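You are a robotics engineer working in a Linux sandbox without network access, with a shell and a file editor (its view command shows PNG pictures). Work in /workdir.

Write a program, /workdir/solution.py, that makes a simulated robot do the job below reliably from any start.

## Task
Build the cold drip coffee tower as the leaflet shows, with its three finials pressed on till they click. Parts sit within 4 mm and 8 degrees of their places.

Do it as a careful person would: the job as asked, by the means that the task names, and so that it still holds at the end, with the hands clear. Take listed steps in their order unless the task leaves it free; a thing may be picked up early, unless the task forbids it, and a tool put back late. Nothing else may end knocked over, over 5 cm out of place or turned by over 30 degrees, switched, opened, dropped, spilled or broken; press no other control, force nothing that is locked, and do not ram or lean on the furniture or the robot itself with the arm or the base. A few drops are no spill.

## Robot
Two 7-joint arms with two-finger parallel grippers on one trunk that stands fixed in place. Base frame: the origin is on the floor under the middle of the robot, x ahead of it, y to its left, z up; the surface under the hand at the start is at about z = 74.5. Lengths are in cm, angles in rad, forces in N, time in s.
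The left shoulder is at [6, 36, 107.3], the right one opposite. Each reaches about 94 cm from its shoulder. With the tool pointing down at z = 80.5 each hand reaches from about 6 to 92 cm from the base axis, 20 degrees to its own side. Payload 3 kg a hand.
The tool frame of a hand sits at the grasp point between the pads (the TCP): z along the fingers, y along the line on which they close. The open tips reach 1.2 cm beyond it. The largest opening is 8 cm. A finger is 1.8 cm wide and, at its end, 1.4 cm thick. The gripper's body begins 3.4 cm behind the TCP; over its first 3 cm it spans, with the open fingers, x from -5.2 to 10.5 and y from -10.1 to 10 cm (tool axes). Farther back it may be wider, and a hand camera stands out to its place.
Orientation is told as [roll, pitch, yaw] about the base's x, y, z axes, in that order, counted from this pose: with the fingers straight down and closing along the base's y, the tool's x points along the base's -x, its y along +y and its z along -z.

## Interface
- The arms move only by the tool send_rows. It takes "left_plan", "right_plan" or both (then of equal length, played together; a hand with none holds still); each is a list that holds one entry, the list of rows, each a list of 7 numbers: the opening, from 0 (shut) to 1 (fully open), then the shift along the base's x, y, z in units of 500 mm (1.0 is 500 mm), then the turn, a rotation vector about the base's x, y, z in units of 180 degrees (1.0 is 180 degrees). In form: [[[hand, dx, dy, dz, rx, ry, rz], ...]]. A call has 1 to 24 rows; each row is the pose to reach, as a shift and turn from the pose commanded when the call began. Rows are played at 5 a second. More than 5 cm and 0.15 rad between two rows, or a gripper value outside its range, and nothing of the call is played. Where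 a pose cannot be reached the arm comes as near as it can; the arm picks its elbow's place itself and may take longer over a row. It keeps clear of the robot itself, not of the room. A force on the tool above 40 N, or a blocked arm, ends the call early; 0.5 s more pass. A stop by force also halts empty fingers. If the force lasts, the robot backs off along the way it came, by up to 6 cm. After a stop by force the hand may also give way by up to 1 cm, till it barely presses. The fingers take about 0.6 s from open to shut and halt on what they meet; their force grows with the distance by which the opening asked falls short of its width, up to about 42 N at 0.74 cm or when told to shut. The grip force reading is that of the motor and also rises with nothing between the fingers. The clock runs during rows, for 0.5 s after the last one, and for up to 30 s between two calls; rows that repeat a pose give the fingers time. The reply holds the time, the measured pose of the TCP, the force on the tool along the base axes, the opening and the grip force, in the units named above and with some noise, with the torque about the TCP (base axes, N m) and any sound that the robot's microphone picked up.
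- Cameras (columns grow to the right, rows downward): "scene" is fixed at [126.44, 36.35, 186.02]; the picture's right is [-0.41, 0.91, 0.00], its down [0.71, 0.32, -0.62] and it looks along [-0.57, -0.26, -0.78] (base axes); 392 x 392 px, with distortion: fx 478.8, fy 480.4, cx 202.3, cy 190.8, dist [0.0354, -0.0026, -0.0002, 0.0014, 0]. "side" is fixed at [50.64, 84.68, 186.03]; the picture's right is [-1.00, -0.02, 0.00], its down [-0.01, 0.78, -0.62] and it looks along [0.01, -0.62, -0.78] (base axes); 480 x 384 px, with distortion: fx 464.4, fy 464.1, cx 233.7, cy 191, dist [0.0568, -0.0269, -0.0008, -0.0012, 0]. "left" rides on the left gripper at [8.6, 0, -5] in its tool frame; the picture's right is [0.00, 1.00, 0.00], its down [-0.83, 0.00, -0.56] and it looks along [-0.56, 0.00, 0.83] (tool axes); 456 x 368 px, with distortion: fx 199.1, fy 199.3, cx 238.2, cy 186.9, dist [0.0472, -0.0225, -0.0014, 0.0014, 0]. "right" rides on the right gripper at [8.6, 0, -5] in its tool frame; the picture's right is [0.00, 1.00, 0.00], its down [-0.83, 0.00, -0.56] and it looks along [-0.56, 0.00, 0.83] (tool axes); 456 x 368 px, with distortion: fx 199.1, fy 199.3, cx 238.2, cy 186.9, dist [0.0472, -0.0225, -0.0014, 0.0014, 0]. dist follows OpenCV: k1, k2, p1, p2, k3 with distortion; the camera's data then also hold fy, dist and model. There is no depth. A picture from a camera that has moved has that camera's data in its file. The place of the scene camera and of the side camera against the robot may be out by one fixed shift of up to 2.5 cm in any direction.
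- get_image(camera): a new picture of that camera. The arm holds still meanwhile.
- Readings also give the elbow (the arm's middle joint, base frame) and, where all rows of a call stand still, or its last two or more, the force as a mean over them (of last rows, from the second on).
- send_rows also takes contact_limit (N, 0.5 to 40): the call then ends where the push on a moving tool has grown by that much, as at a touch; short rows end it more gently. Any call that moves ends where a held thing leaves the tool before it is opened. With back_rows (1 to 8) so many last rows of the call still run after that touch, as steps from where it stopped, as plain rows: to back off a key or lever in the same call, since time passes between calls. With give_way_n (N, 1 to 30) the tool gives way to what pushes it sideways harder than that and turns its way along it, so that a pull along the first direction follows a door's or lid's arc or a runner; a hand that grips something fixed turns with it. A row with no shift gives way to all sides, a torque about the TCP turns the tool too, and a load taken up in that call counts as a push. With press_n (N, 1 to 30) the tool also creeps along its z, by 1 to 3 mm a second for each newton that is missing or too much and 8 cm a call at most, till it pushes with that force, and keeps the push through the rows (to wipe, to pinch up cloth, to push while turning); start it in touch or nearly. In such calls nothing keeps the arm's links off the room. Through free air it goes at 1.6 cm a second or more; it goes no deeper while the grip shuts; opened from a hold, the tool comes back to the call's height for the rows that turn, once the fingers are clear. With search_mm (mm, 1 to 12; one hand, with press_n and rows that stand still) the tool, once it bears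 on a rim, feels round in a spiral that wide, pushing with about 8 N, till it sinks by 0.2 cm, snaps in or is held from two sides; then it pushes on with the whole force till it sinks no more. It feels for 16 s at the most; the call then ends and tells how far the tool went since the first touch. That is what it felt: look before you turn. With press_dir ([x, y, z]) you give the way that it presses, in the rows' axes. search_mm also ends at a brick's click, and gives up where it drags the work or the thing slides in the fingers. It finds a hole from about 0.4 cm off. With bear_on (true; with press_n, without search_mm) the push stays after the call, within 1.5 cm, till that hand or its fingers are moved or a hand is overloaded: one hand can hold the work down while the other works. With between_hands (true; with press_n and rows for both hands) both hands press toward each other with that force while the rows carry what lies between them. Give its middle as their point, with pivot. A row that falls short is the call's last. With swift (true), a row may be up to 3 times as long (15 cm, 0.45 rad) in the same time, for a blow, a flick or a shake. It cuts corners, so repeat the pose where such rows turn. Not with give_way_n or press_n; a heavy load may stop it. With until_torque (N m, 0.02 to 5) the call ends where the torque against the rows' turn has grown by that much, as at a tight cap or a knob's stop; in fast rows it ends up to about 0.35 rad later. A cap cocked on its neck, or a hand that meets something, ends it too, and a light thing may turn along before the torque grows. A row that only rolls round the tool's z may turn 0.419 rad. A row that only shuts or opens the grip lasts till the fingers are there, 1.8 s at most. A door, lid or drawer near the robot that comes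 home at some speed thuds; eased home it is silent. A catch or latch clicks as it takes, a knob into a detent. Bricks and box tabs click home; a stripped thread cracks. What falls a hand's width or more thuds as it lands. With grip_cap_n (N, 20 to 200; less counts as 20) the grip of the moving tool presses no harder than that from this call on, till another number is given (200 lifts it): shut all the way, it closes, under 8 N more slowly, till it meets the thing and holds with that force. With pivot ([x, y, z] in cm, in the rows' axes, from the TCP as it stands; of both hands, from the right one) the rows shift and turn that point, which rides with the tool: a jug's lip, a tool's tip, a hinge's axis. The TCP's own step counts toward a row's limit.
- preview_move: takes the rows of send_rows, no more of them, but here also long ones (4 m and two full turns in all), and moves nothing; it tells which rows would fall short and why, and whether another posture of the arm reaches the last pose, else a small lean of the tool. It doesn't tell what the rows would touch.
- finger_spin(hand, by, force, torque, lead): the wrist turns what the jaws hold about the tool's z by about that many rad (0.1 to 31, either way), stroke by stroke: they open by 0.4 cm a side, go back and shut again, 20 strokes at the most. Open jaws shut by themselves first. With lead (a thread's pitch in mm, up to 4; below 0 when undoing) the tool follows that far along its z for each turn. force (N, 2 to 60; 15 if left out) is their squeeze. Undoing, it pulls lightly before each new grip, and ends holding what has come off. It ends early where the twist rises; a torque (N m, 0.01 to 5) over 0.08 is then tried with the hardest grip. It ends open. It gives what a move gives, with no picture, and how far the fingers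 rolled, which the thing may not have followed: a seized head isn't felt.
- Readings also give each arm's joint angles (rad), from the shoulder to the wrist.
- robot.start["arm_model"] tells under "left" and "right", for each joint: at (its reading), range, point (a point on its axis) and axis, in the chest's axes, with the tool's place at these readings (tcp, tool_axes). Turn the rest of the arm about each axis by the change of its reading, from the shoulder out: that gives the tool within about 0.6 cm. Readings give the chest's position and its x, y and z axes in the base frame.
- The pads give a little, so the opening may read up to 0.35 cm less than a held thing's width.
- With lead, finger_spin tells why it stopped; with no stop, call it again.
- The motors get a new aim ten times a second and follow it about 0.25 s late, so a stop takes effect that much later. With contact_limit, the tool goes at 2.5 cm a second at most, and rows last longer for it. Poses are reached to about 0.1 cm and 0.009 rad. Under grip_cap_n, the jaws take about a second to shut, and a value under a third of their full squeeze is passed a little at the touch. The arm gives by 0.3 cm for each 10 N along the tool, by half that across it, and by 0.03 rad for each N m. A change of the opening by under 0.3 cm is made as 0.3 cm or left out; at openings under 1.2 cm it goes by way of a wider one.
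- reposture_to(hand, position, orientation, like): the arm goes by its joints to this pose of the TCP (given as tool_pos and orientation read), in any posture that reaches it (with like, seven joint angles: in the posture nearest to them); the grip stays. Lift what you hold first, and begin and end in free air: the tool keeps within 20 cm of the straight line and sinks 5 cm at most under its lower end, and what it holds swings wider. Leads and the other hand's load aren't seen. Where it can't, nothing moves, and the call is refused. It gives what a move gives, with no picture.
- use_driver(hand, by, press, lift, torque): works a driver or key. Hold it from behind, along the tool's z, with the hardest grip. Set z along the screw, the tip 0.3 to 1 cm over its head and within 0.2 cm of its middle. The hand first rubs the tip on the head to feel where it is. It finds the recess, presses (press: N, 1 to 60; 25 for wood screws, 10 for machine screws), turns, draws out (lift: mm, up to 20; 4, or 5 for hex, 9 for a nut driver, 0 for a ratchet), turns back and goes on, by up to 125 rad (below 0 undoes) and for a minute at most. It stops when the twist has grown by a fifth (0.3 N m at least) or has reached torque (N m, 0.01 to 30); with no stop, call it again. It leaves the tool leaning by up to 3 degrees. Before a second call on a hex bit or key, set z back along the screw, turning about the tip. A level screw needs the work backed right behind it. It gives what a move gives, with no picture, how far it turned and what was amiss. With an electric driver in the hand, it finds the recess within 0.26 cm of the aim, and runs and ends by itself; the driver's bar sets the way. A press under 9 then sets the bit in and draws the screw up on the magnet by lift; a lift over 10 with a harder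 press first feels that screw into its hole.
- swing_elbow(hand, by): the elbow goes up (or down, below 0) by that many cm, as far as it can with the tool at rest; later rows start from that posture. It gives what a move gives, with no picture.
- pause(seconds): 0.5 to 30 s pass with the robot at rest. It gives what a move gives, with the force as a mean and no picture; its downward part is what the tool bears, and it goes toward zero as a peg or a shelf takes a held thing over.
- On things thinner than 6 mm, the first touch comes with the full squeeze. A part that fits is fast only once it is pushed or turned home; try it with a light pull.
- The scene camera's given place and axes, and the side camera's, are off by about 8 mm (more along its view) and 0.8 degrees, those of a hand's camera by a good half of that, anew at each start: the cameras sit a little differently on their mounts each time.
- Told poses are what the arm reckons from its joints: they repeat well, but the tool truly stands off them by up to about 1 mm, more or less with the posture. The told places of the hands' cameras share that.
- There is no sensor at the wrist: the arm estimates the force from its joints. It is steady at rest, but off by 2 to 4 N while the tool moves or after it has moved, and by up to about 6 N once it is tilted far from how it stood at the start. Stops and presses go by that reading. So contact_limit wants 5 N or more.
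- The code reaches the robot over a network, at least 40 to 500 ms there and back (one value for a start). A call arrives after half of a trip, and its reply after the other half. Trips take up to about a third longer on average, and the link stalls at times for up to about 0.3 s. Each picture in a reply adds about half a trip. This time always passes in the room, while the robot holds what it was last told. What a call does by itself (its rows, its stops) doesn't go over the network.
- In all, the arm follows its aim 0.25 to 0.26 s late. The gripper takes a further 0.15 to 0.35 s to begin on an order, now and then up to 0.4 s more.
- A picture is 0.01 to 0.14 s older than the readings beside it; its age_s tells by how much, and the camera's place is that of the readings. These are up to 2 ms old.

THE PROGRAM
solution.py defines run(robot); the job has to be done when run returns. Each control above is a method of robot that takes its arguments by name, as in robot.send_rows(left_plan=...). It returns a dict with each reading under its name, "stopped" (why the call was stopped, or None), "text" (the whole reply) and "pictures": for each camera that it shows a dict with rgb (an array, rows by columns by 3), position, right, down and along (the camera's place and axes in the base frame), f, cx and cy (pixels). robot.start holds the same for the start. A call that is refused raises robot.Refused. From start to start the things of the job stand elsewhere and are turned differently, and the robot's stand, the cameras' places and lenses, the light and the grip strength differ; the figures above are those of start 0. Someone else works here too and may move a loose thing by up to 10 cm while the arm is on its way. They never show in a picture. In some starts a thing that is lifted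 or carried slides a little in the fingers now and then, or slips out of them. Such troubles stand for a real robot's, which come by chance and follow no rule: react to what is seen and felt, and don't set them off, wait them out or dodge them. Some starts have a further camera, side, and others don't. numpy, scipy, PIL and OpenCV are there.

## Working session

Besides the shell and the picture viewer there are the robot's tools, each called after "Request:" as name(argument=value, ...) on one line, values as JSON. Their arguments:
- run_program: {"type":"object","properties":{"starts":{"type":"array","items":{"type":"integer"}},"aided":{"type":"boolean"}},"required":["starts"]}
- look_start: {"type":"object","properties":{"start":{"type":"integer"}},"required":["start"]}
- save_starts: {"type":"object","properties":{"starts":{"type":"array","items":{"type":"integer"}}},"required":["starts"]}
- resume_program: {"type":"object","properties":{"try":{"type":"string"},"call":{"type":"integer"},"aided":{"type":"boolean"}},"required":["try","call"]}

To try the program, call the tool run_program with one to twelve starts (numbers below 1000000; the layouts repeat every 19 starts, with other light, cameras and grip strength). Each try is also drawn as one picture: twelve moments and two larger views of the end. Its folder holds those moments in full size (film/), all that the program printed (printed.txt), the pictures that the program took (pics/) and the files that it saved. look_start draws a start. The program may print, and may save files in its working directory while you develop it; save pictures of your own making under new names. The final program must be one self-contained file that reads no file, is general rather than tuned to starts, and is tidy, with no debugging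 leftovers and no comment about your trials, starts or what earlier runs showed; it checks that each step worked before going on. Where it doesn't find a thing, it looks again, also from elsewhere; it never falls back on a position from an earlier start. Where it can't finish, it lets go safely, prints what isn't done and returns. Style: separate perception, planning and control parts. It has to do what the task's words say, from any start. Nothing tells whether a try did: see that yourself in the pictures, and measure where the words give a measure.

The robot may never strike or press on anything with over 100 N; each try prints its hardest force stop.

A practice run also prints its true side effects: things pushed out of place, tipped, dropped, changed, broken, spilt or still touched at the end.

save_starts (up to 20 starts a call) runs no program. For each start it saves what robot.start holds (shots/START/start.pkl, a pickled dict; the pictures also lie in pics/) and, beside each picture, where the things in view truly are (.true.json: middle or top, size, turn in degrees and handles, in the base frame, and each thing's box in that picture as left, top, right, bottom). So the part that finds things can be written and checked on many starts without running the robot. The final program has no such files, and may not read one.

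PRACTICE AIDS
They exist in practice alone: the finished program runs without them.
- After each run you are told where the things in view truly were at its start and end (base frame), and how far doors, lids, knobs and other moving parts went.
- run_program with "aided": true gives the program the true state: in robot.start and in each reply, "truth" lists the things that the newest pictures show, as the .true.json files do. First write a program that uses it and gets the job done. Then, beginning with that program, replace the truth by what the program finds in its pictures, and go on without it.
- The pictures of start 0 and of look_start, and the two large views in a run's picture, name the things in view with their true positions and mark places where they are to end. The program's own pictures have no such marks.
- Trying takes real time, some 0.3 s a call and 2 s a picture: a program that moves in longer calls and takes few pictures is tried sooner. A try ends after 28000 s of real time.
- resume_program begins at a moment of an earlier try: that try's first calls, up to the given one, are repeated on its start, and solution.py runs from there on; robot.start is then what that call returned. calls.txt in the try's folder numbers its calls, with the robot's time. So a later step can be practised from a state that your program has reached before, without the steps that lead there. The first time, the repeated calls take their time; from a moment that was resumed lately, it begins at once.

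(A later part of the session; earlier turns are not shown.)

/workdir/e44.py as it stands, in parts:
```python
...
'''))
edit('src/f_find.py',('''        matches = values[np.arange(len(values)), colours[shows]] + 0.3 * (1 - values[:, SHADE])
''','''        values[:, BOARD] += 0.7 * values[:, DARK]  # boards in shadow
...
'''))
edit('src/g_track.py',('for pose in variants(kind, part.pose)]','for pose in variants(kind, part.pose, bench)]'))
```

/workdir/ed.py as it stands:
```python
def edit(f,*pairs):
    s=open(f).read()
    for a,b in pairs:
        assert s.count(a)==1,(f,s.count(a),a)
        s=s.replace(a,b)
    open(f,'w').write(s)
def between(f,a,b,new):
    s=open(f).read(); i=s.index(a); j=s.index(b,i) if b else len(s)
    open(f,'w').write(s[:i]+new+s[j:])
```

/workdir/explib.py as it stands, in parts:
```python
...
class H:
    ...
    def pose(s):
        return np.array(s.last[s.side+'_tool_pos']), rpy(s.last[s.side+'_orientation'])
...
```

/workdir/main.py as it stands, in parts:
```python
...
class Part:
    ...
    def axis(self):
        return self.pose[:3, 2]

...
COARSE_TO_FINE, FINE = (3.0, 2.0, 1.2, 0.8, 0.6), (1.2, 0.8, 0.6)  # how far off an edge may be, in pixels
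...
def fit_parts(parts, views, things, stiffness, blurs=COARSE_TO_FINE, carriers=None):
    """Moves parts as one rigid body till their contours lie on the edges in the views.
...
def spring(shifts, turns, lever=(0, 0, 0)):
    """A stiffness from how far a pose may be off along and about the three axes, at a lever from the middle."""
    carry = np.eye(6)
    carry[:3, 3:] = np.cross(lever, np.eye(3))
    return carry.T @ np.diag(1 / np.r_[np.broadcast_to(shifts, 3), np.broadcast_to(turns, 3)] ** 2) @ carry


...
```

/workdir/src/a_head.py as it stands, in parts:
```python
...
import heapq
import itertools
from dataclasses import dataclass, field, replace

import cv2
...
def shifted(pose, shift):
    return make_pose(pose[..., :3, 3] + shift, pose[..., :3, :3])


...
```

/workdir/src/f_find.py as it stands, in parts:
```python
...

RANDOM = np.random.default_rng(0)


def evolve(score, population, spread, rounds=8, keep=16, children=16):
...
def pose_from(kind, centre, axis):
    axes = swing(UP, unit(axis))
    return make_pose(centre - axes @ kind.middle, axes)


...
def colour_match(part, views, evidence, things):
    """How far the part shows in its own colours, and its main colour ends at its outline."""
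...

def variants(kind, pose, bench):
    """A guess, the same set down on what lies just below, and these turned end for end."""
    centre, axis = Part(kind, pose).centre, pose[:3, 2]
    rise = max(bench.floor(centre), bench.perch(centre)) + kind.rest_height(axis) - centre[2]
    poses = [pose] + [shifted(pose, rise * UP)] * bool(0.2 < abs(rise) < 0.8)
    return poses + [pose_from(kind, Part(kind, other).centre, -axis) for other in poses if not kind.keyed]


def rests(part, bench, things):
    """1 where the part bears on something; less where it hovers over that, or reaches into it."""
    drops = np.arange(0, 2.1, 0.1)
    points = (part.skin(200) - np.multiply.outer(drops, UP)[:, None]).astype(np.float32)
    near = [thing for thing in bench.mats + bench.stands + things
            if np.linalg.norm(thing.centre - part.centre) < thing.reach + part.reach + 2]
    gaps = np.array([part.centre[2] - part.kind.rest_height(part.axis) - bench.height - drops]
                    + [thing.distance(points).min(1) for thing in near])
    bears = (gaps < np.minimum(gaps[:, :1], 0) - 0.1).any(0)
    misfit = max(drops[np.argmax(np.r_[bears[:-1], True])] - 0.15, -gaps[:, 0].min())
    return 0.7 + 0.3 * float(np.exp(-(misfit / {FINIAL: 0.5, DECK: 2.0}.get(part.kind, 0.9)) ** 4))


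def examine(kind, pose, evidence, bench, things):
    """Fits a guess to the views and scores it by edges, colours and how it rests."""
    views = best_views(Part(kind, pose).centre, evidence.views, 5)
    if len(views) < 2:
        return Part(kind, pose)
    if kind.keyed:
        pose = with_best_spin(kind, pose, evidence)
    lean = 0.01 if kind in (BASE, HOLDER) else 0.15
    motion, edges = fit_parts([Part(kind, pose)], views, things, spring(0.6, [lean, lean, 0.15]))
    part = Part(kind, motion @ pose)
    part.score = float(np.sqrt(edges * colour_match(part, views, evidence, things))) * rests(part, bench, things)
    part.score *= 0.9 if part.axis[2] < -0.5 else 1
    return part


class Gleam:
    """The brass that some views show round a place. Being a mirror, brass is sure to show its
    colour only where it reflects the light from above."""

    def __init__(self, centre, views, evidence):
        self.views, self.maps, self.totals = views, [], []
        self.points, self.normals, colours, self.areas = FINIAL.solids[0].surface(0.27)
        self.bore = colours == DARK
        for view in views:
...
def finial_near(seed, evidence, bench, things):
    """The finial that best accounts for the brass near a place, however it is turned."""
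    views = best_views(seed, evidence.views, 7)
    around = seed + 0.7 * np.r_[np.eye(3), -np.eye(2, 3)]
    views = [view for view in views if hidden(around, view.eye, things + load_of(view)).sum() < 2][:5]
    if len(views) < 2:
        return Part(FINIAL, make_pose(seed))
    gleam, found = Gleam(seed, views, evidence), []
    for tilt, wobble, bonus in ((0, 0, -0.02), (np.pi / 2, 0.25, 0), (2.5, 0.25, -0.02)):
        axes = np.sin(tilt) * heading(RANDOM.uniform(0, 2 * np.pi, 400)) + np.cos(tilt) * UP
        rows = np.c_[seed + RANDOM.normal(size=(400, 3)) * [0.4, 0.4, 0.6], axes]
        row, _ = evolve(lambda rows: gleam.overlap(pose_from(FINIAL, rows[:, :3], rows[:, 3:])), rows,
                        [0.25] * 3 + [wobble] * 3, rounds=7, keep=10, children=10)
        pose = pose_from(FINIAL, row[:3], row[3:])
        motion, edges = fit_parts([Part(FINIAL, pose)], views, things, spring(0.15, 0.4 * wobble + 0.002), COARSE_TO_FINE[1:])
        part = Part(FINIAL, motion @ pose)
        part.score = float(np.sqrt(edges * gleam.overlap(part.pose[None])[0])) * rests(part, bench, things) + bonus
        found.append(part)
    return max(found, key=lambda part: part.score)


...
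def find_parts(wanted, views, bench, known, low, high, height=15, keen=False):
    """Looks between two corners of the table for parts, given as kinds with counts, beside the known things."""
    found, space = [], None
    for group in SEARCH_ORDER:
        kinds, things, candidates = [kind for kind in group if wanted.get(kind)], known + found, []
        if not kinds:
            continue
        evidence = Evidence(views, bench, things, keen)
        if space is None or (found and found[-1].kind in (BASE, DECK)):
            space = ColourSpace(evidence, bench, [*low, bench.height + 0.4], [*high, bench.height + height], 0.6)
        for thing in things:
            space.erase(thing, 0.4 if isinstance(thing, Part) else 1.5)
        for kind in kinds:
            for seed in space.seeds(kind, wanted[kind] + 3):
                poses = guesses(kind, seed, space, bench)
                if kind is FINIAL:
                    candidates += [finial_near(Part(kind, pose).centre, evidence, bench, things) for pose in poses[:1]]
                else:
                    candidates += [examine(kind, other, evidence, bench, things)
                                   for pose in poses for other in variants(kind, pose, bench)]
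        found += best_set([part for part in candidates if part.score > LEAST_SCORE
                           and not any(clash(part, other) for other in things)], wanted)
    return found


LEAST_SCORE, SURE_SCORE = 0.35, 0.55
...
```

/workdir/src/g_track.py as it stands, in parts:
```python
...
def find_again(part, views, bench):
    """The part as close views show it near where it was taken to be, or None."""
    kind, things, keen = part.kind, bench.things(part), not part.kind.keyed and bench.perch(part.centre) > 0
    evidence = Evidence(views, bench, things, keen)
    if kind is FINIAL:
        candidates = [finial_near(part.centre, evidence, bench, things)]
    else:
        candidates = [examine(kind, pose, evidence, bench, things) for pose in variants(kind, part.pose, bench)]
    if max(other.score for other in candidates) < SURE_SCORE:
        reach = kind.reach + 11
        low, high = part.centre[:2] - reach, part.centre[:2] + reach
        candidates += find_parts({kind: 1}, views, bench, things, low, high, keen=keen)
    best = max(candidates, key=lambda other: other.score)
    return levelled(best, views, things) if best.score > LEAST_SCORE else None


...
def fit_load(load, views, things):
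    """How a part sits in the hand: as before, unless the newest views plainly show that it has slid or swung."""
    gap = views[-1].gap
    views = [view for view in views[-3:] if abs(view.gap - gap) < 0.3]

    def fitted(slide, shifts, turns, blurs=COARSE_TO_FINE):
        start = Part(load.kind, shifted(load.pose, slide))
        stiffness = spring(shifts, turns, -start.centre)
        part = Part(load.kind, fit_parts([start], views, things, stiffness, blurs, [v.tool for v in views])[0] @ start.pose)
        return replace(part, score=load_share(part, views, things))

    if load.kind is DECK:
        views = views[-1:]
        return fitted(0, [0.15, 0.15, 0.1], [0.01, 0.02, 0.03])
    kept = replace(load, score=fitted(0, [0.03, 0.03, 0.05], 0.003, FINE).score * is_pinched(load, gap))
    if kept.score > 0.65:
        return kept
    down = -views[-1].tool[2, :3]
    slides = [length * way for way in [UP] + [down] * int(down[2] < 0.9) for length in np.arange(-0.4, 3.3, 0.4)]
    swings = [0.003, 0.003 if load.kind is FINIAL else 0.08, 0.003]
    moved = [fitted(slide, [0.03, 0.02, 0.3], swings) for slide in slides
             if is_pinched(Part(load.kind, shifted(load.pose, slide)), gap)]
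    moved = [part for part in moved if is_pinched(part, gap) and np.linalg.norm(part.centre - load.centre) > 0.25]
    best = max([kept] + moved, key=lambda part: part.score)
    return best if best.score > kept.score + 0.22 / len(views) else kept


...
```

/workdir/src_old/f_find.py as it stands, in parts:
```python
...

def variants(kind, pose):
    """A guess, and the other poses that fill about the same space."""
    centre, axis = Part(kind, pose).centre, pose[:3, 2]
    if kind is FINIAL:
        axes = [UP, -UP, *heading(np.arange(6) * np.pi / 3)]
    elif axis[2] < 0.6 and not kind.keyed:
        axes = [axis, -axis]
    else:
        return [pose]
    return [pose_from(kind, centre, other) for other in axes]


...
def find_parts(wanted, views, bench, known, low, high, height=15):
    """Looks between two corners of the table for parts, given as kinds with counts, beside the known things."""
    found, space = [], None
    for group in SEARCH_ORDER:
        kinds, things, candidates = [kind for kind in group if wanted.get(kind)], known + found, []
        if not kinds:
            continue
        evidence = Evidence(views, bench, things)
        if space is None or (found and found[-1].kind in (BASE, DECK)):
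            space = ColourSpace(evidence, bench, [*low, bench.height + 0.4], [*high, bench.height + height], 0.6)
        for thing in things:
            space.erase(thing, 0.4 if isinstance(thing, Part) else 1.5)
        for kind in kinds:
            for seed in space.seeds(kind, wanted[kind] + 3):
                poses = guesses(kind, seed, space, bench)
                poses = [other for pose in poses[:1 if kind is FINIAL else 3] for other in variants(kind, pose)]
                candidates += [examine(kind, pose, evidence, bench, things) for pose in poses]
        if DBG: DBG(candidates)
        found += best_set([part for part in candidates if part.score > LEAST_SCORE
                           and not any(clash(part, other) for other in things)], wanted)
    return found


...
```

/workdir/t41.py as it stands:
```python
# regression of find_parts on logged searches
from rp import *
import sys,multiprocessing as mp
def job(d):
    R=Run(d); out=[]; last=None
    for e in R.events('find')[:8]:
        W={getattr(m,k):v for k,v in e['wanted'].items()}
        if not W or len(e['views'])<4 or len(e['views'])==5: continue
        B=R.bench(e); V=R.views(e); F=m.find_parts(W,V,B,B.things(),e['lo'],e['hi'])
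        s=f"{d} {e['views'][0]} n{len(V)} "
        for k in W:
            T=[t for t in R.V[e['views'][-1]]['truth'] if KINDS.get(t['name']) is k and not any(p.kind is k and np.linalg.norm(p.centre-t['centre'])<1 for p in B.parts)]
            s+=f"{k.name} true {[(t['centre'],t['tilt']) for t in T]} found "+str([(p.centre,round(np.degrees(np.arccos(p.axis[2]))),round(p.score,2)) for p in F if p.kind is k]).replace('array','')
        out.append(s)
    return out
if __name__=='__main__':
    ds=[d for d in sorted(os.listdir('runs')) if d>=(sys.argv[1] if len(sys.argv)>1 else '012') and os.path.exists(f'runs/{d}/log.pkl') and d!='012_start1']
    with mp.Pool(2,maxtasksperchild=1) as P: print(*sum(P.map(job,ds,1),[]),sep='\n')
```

```bash
cd /workdir && export OMP_NUM_THREADS=1 && cat > e46.py <<'E'
from ed import edit, between
between('src/f_find.py','def variants(','def rests(','''def variants(kind, pose):
    """A guess, and the same turned end for end."""
    return [pose] + [pose_from(kind, Part(kind, pose).centre, -pose[:3, 2])] * (not kind.keyed)


''')
between('src/f_find.py','    motion, edges = fit_parts([Part(kind, pose)], views, things, spring(0.6','class Gleam','''
    def fitted(start, blurs):
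        motion, edges = fit_parts([Part(kind, start)], views, things, spring(0.6, [lean, lean, 0.15]), blurs)
        part = Part(kind, motion @ start)
        plausible = rests(part, bench, things) * (0.9 if part.axis[2] < -0.5 else 1)
        return replace(part, score=float(np.sqrt(edges * colour_match(part, views, evidence, things))) * plausible)

    part = fitted(pose, COARSE_TO_FINE)
    slides = (-0.5, 0.5) if 0.25 < part.score < SURE_SCORE else ()  # one ring is easily taken for the next
    return max([part] + [fitted(shifted(part.pose, slide * part.axis), FINE) for slide in slides], key=score_of)


''')
edit('src/f_find.py',('variants(kind, pose, bench)]','variants(kind, pose)]'),('    return max(found, key=lambda part: part.score)','    return max(found, key=score_of)'),
('RANDOM = np.random.default_rng(0)\n','RANDOM = np.random.default_rng(0)\nscore_of = operator.attrgetter("score")\n'))
edit('src/a_head.py',('import itertools\n','import itertools\nimport operator\n'))
edit('src/g_track.py',('variants(kind, part.pose, bench)]','variants(kind, part.pose)]'),('max(candidates, key=lambda other: other.score)','max(candidates, key=score_of)'),('max([kept] + moved, key=lambda part: part.score)','max([kept] + moved, key=score_of)'))
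E
python e46.py && python mk.py && python t41.py | cut -c1-170 | grep -E "carafe|stone|flask|glass"; python t40.py c CARAFE,GROUNDS_GLASS,FLASK,LID,STONE; (python t14.py 1 2 3 5 6 8 > v/o1 & python t14.py 9 10 14 15 16 18 > v/o2; wait; cat v/o1 v/o2 | cut -c1-140)
```

```text
013_start0 33 n4 carafe true [([51.9, 23.2, 79.3], 0)] found [(([51.81700724, 23.20318395, 79.32443634]), 0, 0.51)]
013_start0 40 n4 carafe true [([51.9, 23.2, 79.3], 0)] found [(([51.83373556, 23.26132233, 79.3429469 ]), 2, 0.49)]
013_start10 42 n4 carafe true [([50.6, 9.4, 78.3], 0)] found [(([50.6460411 ,  9.34655457, 78.36033531]), 0, 0.56)]
013_start10 46 n18 carafe true [([50.6, 9.4, 78.3], 0)] found [(([50.46169502,  9.31544163, 77.98904788]), 3, 0.42)]
013_start10 118 n4 grounds glass true [([51.9, 27.9, 78.3], 90)] found [(([51.88857929, 27.91786878, 78.29259283]), 91, 0.68)]
013_start15 101 n4 filter stone true [([68.0, -4.0, 76.0], 104)] found []
013_start15 105 n18 filter stone true [([68.0, -4.0, 76.0], 104)] found [(([67.89487611, -3.96226347, 76.44004605]), 94, 0.39)]
013_start2 192 n4 flask true [([80.5, -51.3, 77.5], 90)] found [(([ 80.49455533, -51.26786571,  77.42789443]), 91, 0.52)]
013_start2 201 n4 flask true [([81.0, -51.4, 77.5], 90)] found [(([ 81.04930925, -51.37185123,  77.39825773]), 91, 0.52)]
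CARAFE 17 [0.43 0.47 0.54]
FLASK 15 [0.52 0.53 0.58]
GROUNDS_GLASS 21 [0.   0.56 0.63]
LID 11 [0.59 0.59 0.63]
STONE 16 [0.55 0.63 0.68]
013_start10 115 GROUNDS_GLASS None None None 90
1 20s bae:65 dek:76 64 sht:62 53 51 lot:70 65 54 cae:43/t21 grs:60/t92 flk:55 fie:65/t25 lid:71 fil:85/t6 80 74 hor:51 MISSING  mats [14.09 
2 20s bae:68 dek:76 69 sht:68/0.3 68/0.3 66/0.3 lot:56 55 50 cae:54/0.3 grs:58/0.3/t91 flk:52 fie:74 lid:64 fil:71 70 62 hor:42 38  mats [14
3 22s bae:69/0.3 dek:75 68 sht:69 67 65 lot:62 58 57 cae:48/0.5/t18 grs:64/0.3/t47 flk:52/t91 fie:73 lid:63 fil:71 70 67/0.3/t99 hor:47 36  
5 21s bae:70/0.3 dek:71 69 sht:71/0.3 69/0.3 59/0.3 lot:58/0.5 58 51 cae:51 grs:58/0.3/t91 flk:52 fie:69/t17 lid:64 fil:67/0.3/t92 67/t85 64
6 22s bae:71 dek:77 67 sht:60 55 53 lot:67 66 56 cae:42/0.4 grs:49/t94 flk:48/t90 fie:64 lid:71 fil:74 73 70 hor:46 MISSING  mats [13.69 14.
8 22s bae:73 dek:83 75 sht:62 61 52 lot:73 73 66 cae:52 grs:56/t48 flk:59 fie:73 lid:76 fil:81 80 46/t93 hor:46 37  mats [13.62 14.06 14.05 
9 23s bae:72 dek:75 70 sht:63 61 54 lot:62 58 54 cae:48 grs:58/t90 flk:60/t77 fie:66/t21 lid:66 fil:75 75 74 hor:49 37  mats [13.68 14.1  13
10 23s bae:72 dek:77 72 sht:72 66 64 lot:67 56 52 cae:52 grs:62 flk:54/t90 fie:74 lid:67 fil:73 73 73/t83 hor:44 MISSING  mats [13.69 14.   
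14 19s bae:73 dek:77 63 sht:54 50 44 lot:65 65 61 cae:38/0.4 grs:45 flk:57/t90 fie:66 lid:70/0.3 fil:78 72 70 hor:58 MISSING  mats [13.64 14
15 20s bae:76 dek:78 72 sht:69 64 58 lot:77 73 68 cae:49/0.4 grs:55/t47 flk:53 fie:71 lid:74 fil:79/t89 78 76 hor:54 37  mats [13.64 14.   1
16 22s bae:73 dek:79 78 sht:67 67 58 lot:60 59 52 cae:55/0.3 grs:68/t46 flk:58 fie:75 lid:74 fil:72 71 69 hor:42 39  mats [14.13 13.62 13.62
18 22s bae:69 dek:69 68 sht:68 59 57 lot:62 60 58 cae:51 grs:55 flk:54/t89 fie:71/t19 lid:66 fil:70/t92 69 67/t87 hor:49 MISSING  mats [13.6
```

```bash
cd /workdir; ls; wc -l src/*.py
```

```text
__pycache__
ba.py
cache
cam.py
dev.py
devtail.py
e40.py
e41.py
e42.py
e43.py
e44.py
e45.py
e46.py
ed.py
explib.py
geo.py
lay.py
lg.sh
main.py
mk.py
mounts.pkl
o1.txt
o2.txt
ph.py
pics
prof.py
rp.py
runs
sheet.py
shots
show.py
solution.py
src
src_old
start0
t1.py
t10.py
t11.py
t12.py
t13.py
t14.py
t15.py
t16.py
t17.py
t18.py
t19.py
t2.py
t20.py
t21.py
t22.py
t23.py
t24.py
t25.py
t26.py
t27.py
t28.py
t29.py
t3.py
t30.py
t31.py
t32.py
t33.py
t34.py
t35.py
t36.py
t37.py
t38.py
t39.py
t4.py
t40.py
t41.py
t42.py
t5.py
t6.py
t7.py
t8.py
t9.py
u1.py
u2.py
u3.py
u4.py
u5.py
u6.py
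up.py
v
    95 src/a_head.py
   298 src/b_kit.py
   155 src/c_cam.py
   150 src/d_fit.py
   116 src/e_col.py
   360 src/f_find.py
   157 src/g_track.py
    95 src/h_kin.py
   161 src/i_clear.py
   229 src/j_plan.py
   115 src/k_arm.py
   557 src/l_build.py
  2488 total
```

```bash
cd /workdir; cat src/a_head.py src/b_kit.py
```

```text
"""Builds the cold drip coffee tower with two arms and the cameras on their hands.

Lengths are in cm, angles in rad, forces in N. A pose is a 4 x 4 matrix in the
robot's base frame. The z axis of a part is its axis of revolution and its origin
is the end that is lowest in the finished tower.

The file has five sections: geometry, the kit, perception, planning and control.
"""
import contextlib
import functools
import heapq
import itertools
import operator
from dataclasses import dataclass, field, replace

import cv2
import numpy as np
from scipy import ndimage
from scipy.spatial.transform import Rotation

# ======================================================================================
# Geometry
# ======================================================================================

EX, EY, UP = np.eye(3)
TOOL_DOWN = np.diag([-1.0, 1.0, -1.0])


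def unit(v):
    v = np.asarray(v, float)
    return v / np.maximum(np.linalg.norm(v, axis=-1, keepdims=True), 1e-12)


def turn(rotvec):
    return Rotation.from_rotvec(rotvec).as_matrix()


def rotvec(axes):
    return Rotation.from_matrix(axes).as_rotvec()


def make_pose(position=(0, 0, 0), axes=np.eye(3)):
    position, axes = np.asarray(position, float), np.asarray(axes, float)
    pose = np.zeros(np.broadcast_shapes(position.shape[:-1], axes.shape[:-2]) + (4, 4))
    pose[..., :3, :3], pose[..., :3, 3], pose[..., 3, 3] = axes, position, 1
    return pose


def inverse(pose):
    back = np.swapaxes(pose[..., :3, :3], -1, -2)
    return make_pose(-(back @ pose[..., :3, 3:])[..., 0], back)


def shifted(pose, shift):
    return make_pose(pose[..., :3, 3] + shift, pose[..., :3, :3])


def to_world(pose, points):
    return points @ np.swapaxes(pose[..., :3, :3], -1, -2) + pose[..., None, :3, 3]


def to_local(pose, points):
    return (points - pose[:3, 3]) @ pose[:3, :3]


def heading(angle):
    return np.stack([np.cos(angle), np.sin(angle), np.zeros_like(angle, float)], -1)


def swing(start, end):
    """The shortest rotation that takes one direction into another."""
    cross = np.cross(start, end)
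    sine = np.linalg.norm(cross, axis=-1, keepdims=True)
    cosine = np.sum(start * end, -1, keepdims=True)
    return turn(np.where(sine > 1e-9, unit(cross), EX) * np.arctan2(sine, cosine))


def angle_between(a, b):
    return np.arccos(np.clip(np.sum(a * b, -1), -1, 1))


def tool_axes(yaw, pitch=0.0):
    """The fingers point down, pitched so that the camera looks more steeply, then yawed."""
    return turn(UP * yaw) @ turn(EY * pitch) @ TOOL_DOWN


def spun(angles):
    """Poses that turn about their own z axis."""
    return make_pose(axes=turn(np.multiply.outer(angles, UP)))


def lattice(*ranges):
    return np.stack(np.meshgrid(*ranges, indexing="ij"), -1)


# ======================================================================================
# The kit
# ======================================================================================

TABLE, MAT, BOARD, DARK, LIGHT, BRASS, GLASS, WHITE, SHADE = range(9)
LOOKS_LIKE = {BOARD: [BOARD, DARK], DARK: [DARK, BOARD], LIGHT: [LIGHT, DARK], BRASS: [BRASS, LIGHT, DARK, WHITE],
              GLASS: [GLASS, WHITE], WHITE: [WHITE, GLASS], SHADE: [DARK]}
PIN_CIRCLE = 6.2
PIN_PLACES = PIN_CIRCLE * heading(np.radians([0.0, 120.0, 240.0]))


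class Solid:
    """A solid of revolution from its outline: rows of radius, height and the colour up to the next row."""

    STEP, MARGIN = 0.05, 4.0

    def __init__(self, outline, offset=(0, 0, 0)):
        self.corners = np.array(outline, float)[:, :2]
        self.colours = np.array(outline)[:, 2].astype(int)
        self.offset = np.array(offset, float)
        self.sides = np.roll(self.corners, -1, 0) - self.corners
        self.normals = unit(self.sides[:, ::-1] * [1, -1])
        self.real = (self.corners[:, 0] > 0) | (self.sides[:, 0] > 0)
        self.low = np.array([0, self.corners[:, 1].min() - self.MARGIN])
        self.high = self.corners.max(0) + self.MARGIN
        grid = lattice(*[np.arange(a, b + self.STEP, self.STEP) for a, b in zip(self.low, self.high)])
        distance, inside = np.full(grid.shape[:2], np.inf), np.zeros(grid.shape[:2], bool)
        for start, side in zip(self.corners[self.real], self.sides[self.real]):
            along = np.clip((grid - start) @ side / (side @ side), 0, 1)
            distance = np.minimum(distance, np.linalg.norm(grid - start - along[..., None] * side, axis=-1))
            if side[1]:
                share = (grid[..., 1] + 1e-4 - start[1]) / side[1]
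                inside ^= (share >= 0) & (share < 1) & (grid[..., 0] < start[0] + share * side[0])
        self.field = np.where(inside, -distance, distance).astype(np.float32)

    def distance(self, points):
        """Signed distance to the surface."""
        local = points - self.offset.astype(points.dtype)
        row = np.hypot(local[..., 0], local[..., 1]) / self.STEP
        column = (local[..., 2] - float(self.low[1])) / self.STEP
        rows, columns = self.field.shape
        near_row, near_column = np.minimum(row, rows - 1), np.clip(column, 0, columns - 1)
        beyond = self.STEP * np.hypot(row - near_row, column - near_column)
        return self.field[(near_row + 0.5).astype(int), (near_column + 0.5).astype(int)] + beyond

    def surface(self, spacing):
        """Points spread over the surface, with their normals, colours and areas."""
        points, normals, colours, areas = [], [], [], []
        for k in np.flatnonzero(self.real):
            count = max(1, round(np.linalg.norm(self.sides[k]) / spacing))
            for j in range(count):
                radius, height = self.corners[k] + self.sides[k] * (j + 0.5) / count
                around = max(3, round(2 * np.pi * radius / spacing))
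                out = heading((np.arange(around) + 0.5 * j) * 2 * np.pi / around)
                points.append(self.offset + radius * out + height * UP)
                normals.append(self.normals[k, 0] * out + self.normals[k, 1] * UP)
                colours.append(np.full(around, self.colours[k]))
                areas.append(np.full(around, 2 * np.pi * radius * np.linalg.norm(self.sides[k]) / count / around))
        return [np.concatenate(values) for values in (points, normals, colours, areas)]


@dataclass(eq=False)
class Kind:
    """What all parts of one sort have in common."""
    name: str
    solids: list
    rings: tuple = ()  # further circles that show as edges: radius, height, x, y
    grips: tuple = ()  # where the jaws may close across the axis: height and width
    keyed: bool = False  # whether its turn about its own axis matters

    def __post_init__(self):
        self.radius = self.solids[0].corners[:, 0].max()
        self.height = max(solid.corners[:, 1].max() for solid in self.solids)
        self.middle = UP * self.height / 2
        self.reach = float(np.hypot(self.radius, self.height / 2))
        spacing = np.clip(self.radius / 4, 0.45, 1.3)
        surfaces = [solid.surface(spacing) for solid in self.solids]
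        self.skin, self.normals, self.colours, _ = map(np.concatenate, zip(*surfaces))
        labels = np.concatenate([surface[2] + 10 * k for k, surface in enumerate(surfaces)])
        self.patches = [labels == label for label in np.unique(labels)]  # one for each colour of each solid
        self.colour = int(np.bincount(self.colours)[:SHADE].argmax())

    def rest_height(self, axes):
        """How high the middle is when the part lies on a flat top with its axis along these directions."""
        radius, height = (self.solids[0].corners - [0, self.height / 2]).T
        rise = axes[..., 2:]
        return (radius * np.sqrt(np.maximum(1 - rise ** 2, 0)) - height * rise).max(-1)

    def distance(self, points):
        return np.min([solid.distance(points) for solid in self.solids], 0)


def post_kind(name, body, length, colour):
    outline = [(0, 0, BRASS), (0.98, 0, BRASS), (0.98, 1.65, colour), (0.98, body, colour), (0.48, body, BRASS),
               (0.48, length - 0.2, BRASS), (0.32, length, BRASS), (0, length, BRASS)]
    return Kind(name, [Solid(outline)], grips=((body - 0.6, 2.0), (body - 1.6, 2.0), (body / 2, 2.0)))


def vessel_kind(name, nozzle, shoulder, radius, length):
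    """A glass with a nozzle and a neck below its shoulder, and a brass band round its mouth."""
    outline = [*nozzle, (1.65, shoulder - 1.1, GLASS), (1.65, shoulder, GLASS), (radius - 0.2, shoulder, GLASS),
               (radius, shoulder + 0.22, GLASS), (radius, length - 0.3, BRASS), (radius, length, BRASS),
               (radius - 0.23, length, BRASS), (radius - 0.23, length - 0.3, GLASS), (0, length - 0.3, GLASS)]
    return Kind(name, [Solid(outline)], grips=((length - 1.6, 2 * radius), (length - 2.8, 2 * radius)))


BASE = Kind("base", [
    Solid([(0, 0, SHADE), (8.8, 0, BOARD), (8.8, 1.85, BOARD), (8.45, 2.2, BOARD), (0, 2.2, BOARD)]),
    Solid([(3.22, 2.2, BRASS), (3.67, 2.2, BRASS), (3.67, 2.7, BRASS), (3.22, 2.7, BRASS)]),
    *[Solid([(0, 2.2, BRASS), (0.48, 2.2, BRASS), (0.48, 3.5, BRASS), (0.32, 3.7, BRASS), (0, 3.7, BRASS)], place)
      for place in PIN_PLACES],
], keyed=True)
DECK = Kind("deck", [Solid([(2.02, 0, BOARD), (7.67, 0, BOARD), (7.67, 0.65, BOARD), (7.55, 0.8, BOARD),
                            (2.02, 0.8, BOARD)])], rings=tuple((0.53, 0.8, x, y) for x, y, _ in PIN_PLACES), keyed=True)
SHORT_POST = post_kind("short post", 10.5, 12.7, DARK)
LONG_POST = post_kind("long post", 12.2, 13.9, LIGHT)
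CARAFE = Kind("carafe", [Solid([
    (0, 0, GLASS), (2.8, 0, GLASS), (3.0, 0.2, GLASS), (3.0, 4.92, GLASS), (2.34, 6.45, BOARD), (2.34, 7.11, BOARD),
    (2.16, 7.11, GLASS), (2.32, 7.6, GLASS), (2.08, 7.6, GLASS), (1.93, 7.25, BOARD), (1.93, 6.6, GLASS),
    (0, 6.6, GLASS)])], grips=((4.6, 6.0), (3.6, 6.0)))
GROUNDS_GLASS = vessel_kind("grounds glass", [(0, 0, WHITE), (0.35, 0, WHITE), (0.35, 0.7, WHITE), (1.4, 1.3, GLASS)],
                            2.6, 2.8, 8.9)
FLASK = vessel_kind("flask", [(0, 0, BRASS), (0.2, 0, BRASS), (0.2, 0.8, BRASS), (0.57, 1.0, BRASS),
                              (0.57, 2.35, BRASS), (1.3, 2.7, GLASS)], 4.0, 3.0, 11.9)
STONE = Kind("filter stone", [Solid([
    (0, 0, WHITE), (2.15, 0, WHITE), (2.35, 0.33, WHITE), (2.27, 0.5, WHITE), (0.2, 0.5, GLASS), (0.2, 6.1, GLASS),
    (0.7, 6.1, GLASS), (0.7, 7.0, GLASS), (0.5, 7.2, GLASS), (0, 7.2, GLASS)])], grips=((7.25, 1.4), (6.7, 1.4)))
LID = Kind("lid", [Solid([
    (0, 0, BOARD), (2.4, 0, BOARD), (2.7, 0.3, BOARD), (2.7, 0.8, BOARD), (3.08, 0.8, BOARD), (3.08, 1.18, BOARD),
    (2.9, 1.38, BOARD), (0.88, 1.38, BOARD), (0.88, 2.66, BOARD), (0.6, 3.0, BOARD), (0, 3.0, BOARD)])],
    grips=((2.75, 1.76),))
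FINIAL = Kind("finial", [Solid([
    (0, 0, DARK), (0.52, 0, BRASS), (0.98, 0, BRASS), (0.98, 1.27, BRASS), (0.85, 1.55, BRASS), (0.67, 1.79, BRASS),
    (0.33, 2.01, BRASS), (0, 2.1, BRASS)])], grips=((1.4, 2.0), (1.15, 2.0)))
HOLDER = Kind("holder", [Solid([(1.9, 0, LIGHT), (2.7, 0, LIGHT), (2.7, 3.5, LIGHT), (1.9, 3.5, SHADE)])])
PEG = Kind("peg", [Solid([(0, 0, LIGHT), (0.45, 0, LIGHT), (0.45, 1.2, LIGHT), (0, 1.2, LIGHT)])])


@dataclass(eq=False)
class Part:
    kind: Kind
    pose: np.ndarray
    score: float = 0.0  # how well the pictures bore this pose out, 0 to 1

    @property
    def axis(self):
        return self.pose[:3, 2]

    @property
    def centre(self):
        return self.pose[:3, 3] + self.axis * self.kind.height / 2

    @property
    def reach(self):
        return self.kind.reach

    def skin(self, count=40):
        """About so many points on the surface."""
        return to_world(self.pose, self.kind.skin[::1 + len(self.kind.skin) // count])

    def distance(self, points):
        return self.kind.distance(to_local(self.pose.astype(points.dtype), points))

    def patches(self, keen):
        """Groups of points on the surface, each with its own material or all that may show within it."""
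        skin = to_world(self.pose, self.kind.skin + 0.2 * self.kind.normals)
        groups = [(skin[chosen], self.kind.colours[chosen][0]) for chosen in self.kind.patches]
        return [(points, [own] if keen else LOOKS_LIKE[own]) for points, own in groups if own < SHADE or not keen]


class Prism:
    """A convex section in the local x-z plane, drawn out along y to both sides."""

    def __init__(self, pose, section, half_width):
        self.pose, self.half_width = pose, half_width
        self.section = np.array(section, np.float32)
        self.normals = unit((np.roll(self.section, -1, 0) - self.section)[:, ::-1] * [1, -1]).astype(np.float32)
        middle = (self.section.min(0) + self.section.max(0)) / 2
        self.centre = to_world(pose, np.array([[middle[0], 0, middle[1]]]))[0]
        self.reach = np.hypot(np.linalg.norm(self.section - middle, axis=1).max(), half_width)

    def distance(self, points):
        local = to_local(self.pose.astype(points.dtype), points)
        faces = (local[..., ::2] @ self.normals.T - (self.section * self.normals).sum(1)).max(-1)
        return np.maximum(faces, np.abs(local[..., 1]) - self.half_width)

    def patches(self, _):
        corners = [(x, side * self.half_width, z) for x, z in self.section for side in (-1, 1)]
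        return [(to_world(self.pose, np.array(corners)), list(range(BOARD, SHADE)))]


def haze(centre, reach, top):
    """The space up to some height, and to some reach round a place."""
    section = [(-reach, -30), (reach, -30), (reach, 0), (-reach, 0)]
    return Prism(make_pose([centre[0], centre[1], top]), section, reach)


MAT_HEIGHT = 1.0
BATTEN_SECTION, BATTEN_PLACES = [(-4.1, 0), (4.1, 0), (4.1, 1.2), (-4.1, 1.2)], (-3.5 * EY, 3.5 * EY)
LEAFLET_SECTION = [(-0.3, 0), (19.3, 0), (19.3, 1), (16.5, 27.2), (14.7, 27.2), (-0.3, 1)]
LEAFLET_HALF_WIDTH = 21.0


@dataclass
class Bench:
    """What is known of the table and of all that stands on it."""
    height: float
    outline: np.ndarray = None
    bare: np.ndarray = None  # places where the table or a mat was seen to be empty
    mats: list = field(default_factory=list)
    stands: list = field(default_factory=list)  # the pegs and battens on which posts and decks come
    hazes: list = field(default_factory=list)  # spaces anywhere within which a part may be
    fixtures: list = field(default_factory=list)
    parts: list = field(default_factory=list)

    def things(self, *without):
        return [thing for thing in self.fixtures + self.parts if not any(thing is other for other in without)]

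    def obstacles(self, *without):
        return self.mats + self.stands + self.hazes + self.things(*without)

    def floor(self, points):
        """The height of the table or the mat under these points."""
        level = points * [1, 1, 0] + UP * (self.height + MAT_HEIGHT / 2)
        on_mats = sum((mat.distance(level) < 0 for mat in self.mats), np.zeros(level.shape[:-1]))
        return self.height + MAT_HEIGHT * (on_mats > 0)

    def perch(self, point):
        """The height of the base or the highest deck that lies under a point; 0 if none does."""
        boards = [part for part in self.parts if part.kind.keyed
                  and np.linalg.norm((point - part.centre)[:2]) < part.kind.radius]
        tops = [part.pose[2, 3] + part.kind.solids[0].corners[:, 1].max() for part in boards]
        return max([top for top in tops if top < point[2]], default=0)

    def inset(self, points):
        """How far within the table's edge these points lie."""
        inward = unit((np.roll(self.outline, -1, 0) - self.outline)[:, ::-1] * [-1, 1])
        return (points[..., :2] @ inward.T - (self.outline * inward).sum(1)).min(-1)


@dataclass(eq=False)
class Seat:
    """A place in the tower."""
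    kind: Kind
    place: np.ndarray  # of the part's origin, in the frame of the base
    entry: float = 0.0  # how far the part goes down from where it may first touch
    supports: tuple = ()  # the seats of the parts that guide it
    part: Part = None
    pressed: bool = False


class Tower:
    """The seats in the steps of the leaflet, and the parts that sit in them."""

    def __init__(self, base):
        self.foot = Seat(BASE, 0 * UP, part=base)
        carafe = Seat(CARAFE, 2.2 * UP, 0.5, (self.foot,))
        short_posts = [Seat(SHORT_POST, place + 2.2 * UP, 1.5, (self.foot,)) for place in PIN_PLACES]
        lower_deck = Seat(DECK, 12.7 * UP, 2.2, short_posts)
        glass = Seat(GROUNDS_GLASS, 10.9 * UP, 2.6, (lower_deck,))
        stone = Seat(STONE, 13.9 * UP, 5.9, (glass,))
        long_posts = [Seat(LONG_POST, post.place + 11.3 * UP, 1.4, (post,)) for post in short_posts]
        upper_deck = Seat(DECK, 25.7 * UP, 1.7, long_posts)
        finials = [Seat(FINIAL, post.place + 13.15 * UP, 0.75, (post,)) for post in long_posts]
        flask = Seat(FLASK, 22.5 * UP, 4.0, (upper_deck,))
        lid = Seat(LID, 33.5 * UP, 0.8, (flask,))
        self.steps = [[carafe], short_posts, [lower_deck], [glass], [stone], long_posts, [upper_deck], finials,
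                      [flask], [lid]]
        self.seats = [self.foot, *itertools.chain(*self.steps)]

    def parts(self):
        return [seat.part for seat in self.seats if seat.part]

    def ideal(self, seat):
        return self.foot.part.pose @ make_pose(seat.place)

    def goal(self, seat):
        """Where a part belongs, given how the parts that guide it sit."""
        guides = [other for other in seat.supports if other.part]
        offsets = [other.part.pose[:3, 3] - self.ideal(other)[:3, 3] for other in guides] or [0 * UP]
        return shifted(self.ideal(seat), np.mean(offsets, 0) * [1, 1, 0])

    def top(self):
        return max(part.pose[2, 3] + part.kind.height for part in self.parts())

    def admit(self, part, seat):
        """Enters a part in a seat if it sits there, and tells whether it does."""
        ideal = Part(seat.kind, self.goal(seat))
        if np.linalg.norm(part.centre - ideal.centre) > 0.4 or angle_between(part.axis, UP) > 0.12:
            return False
        part.pose, seat.part = shifted(ideal.pose, (part.centre - ideal.centre) * [1, 1, 0]), part
        return True

    def distance(self, points):
        """How far these points lie from the tower's axis."""
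        return np.linalg.norm((points - self.foot.part.centre)[..., :2], axis=-1)
```

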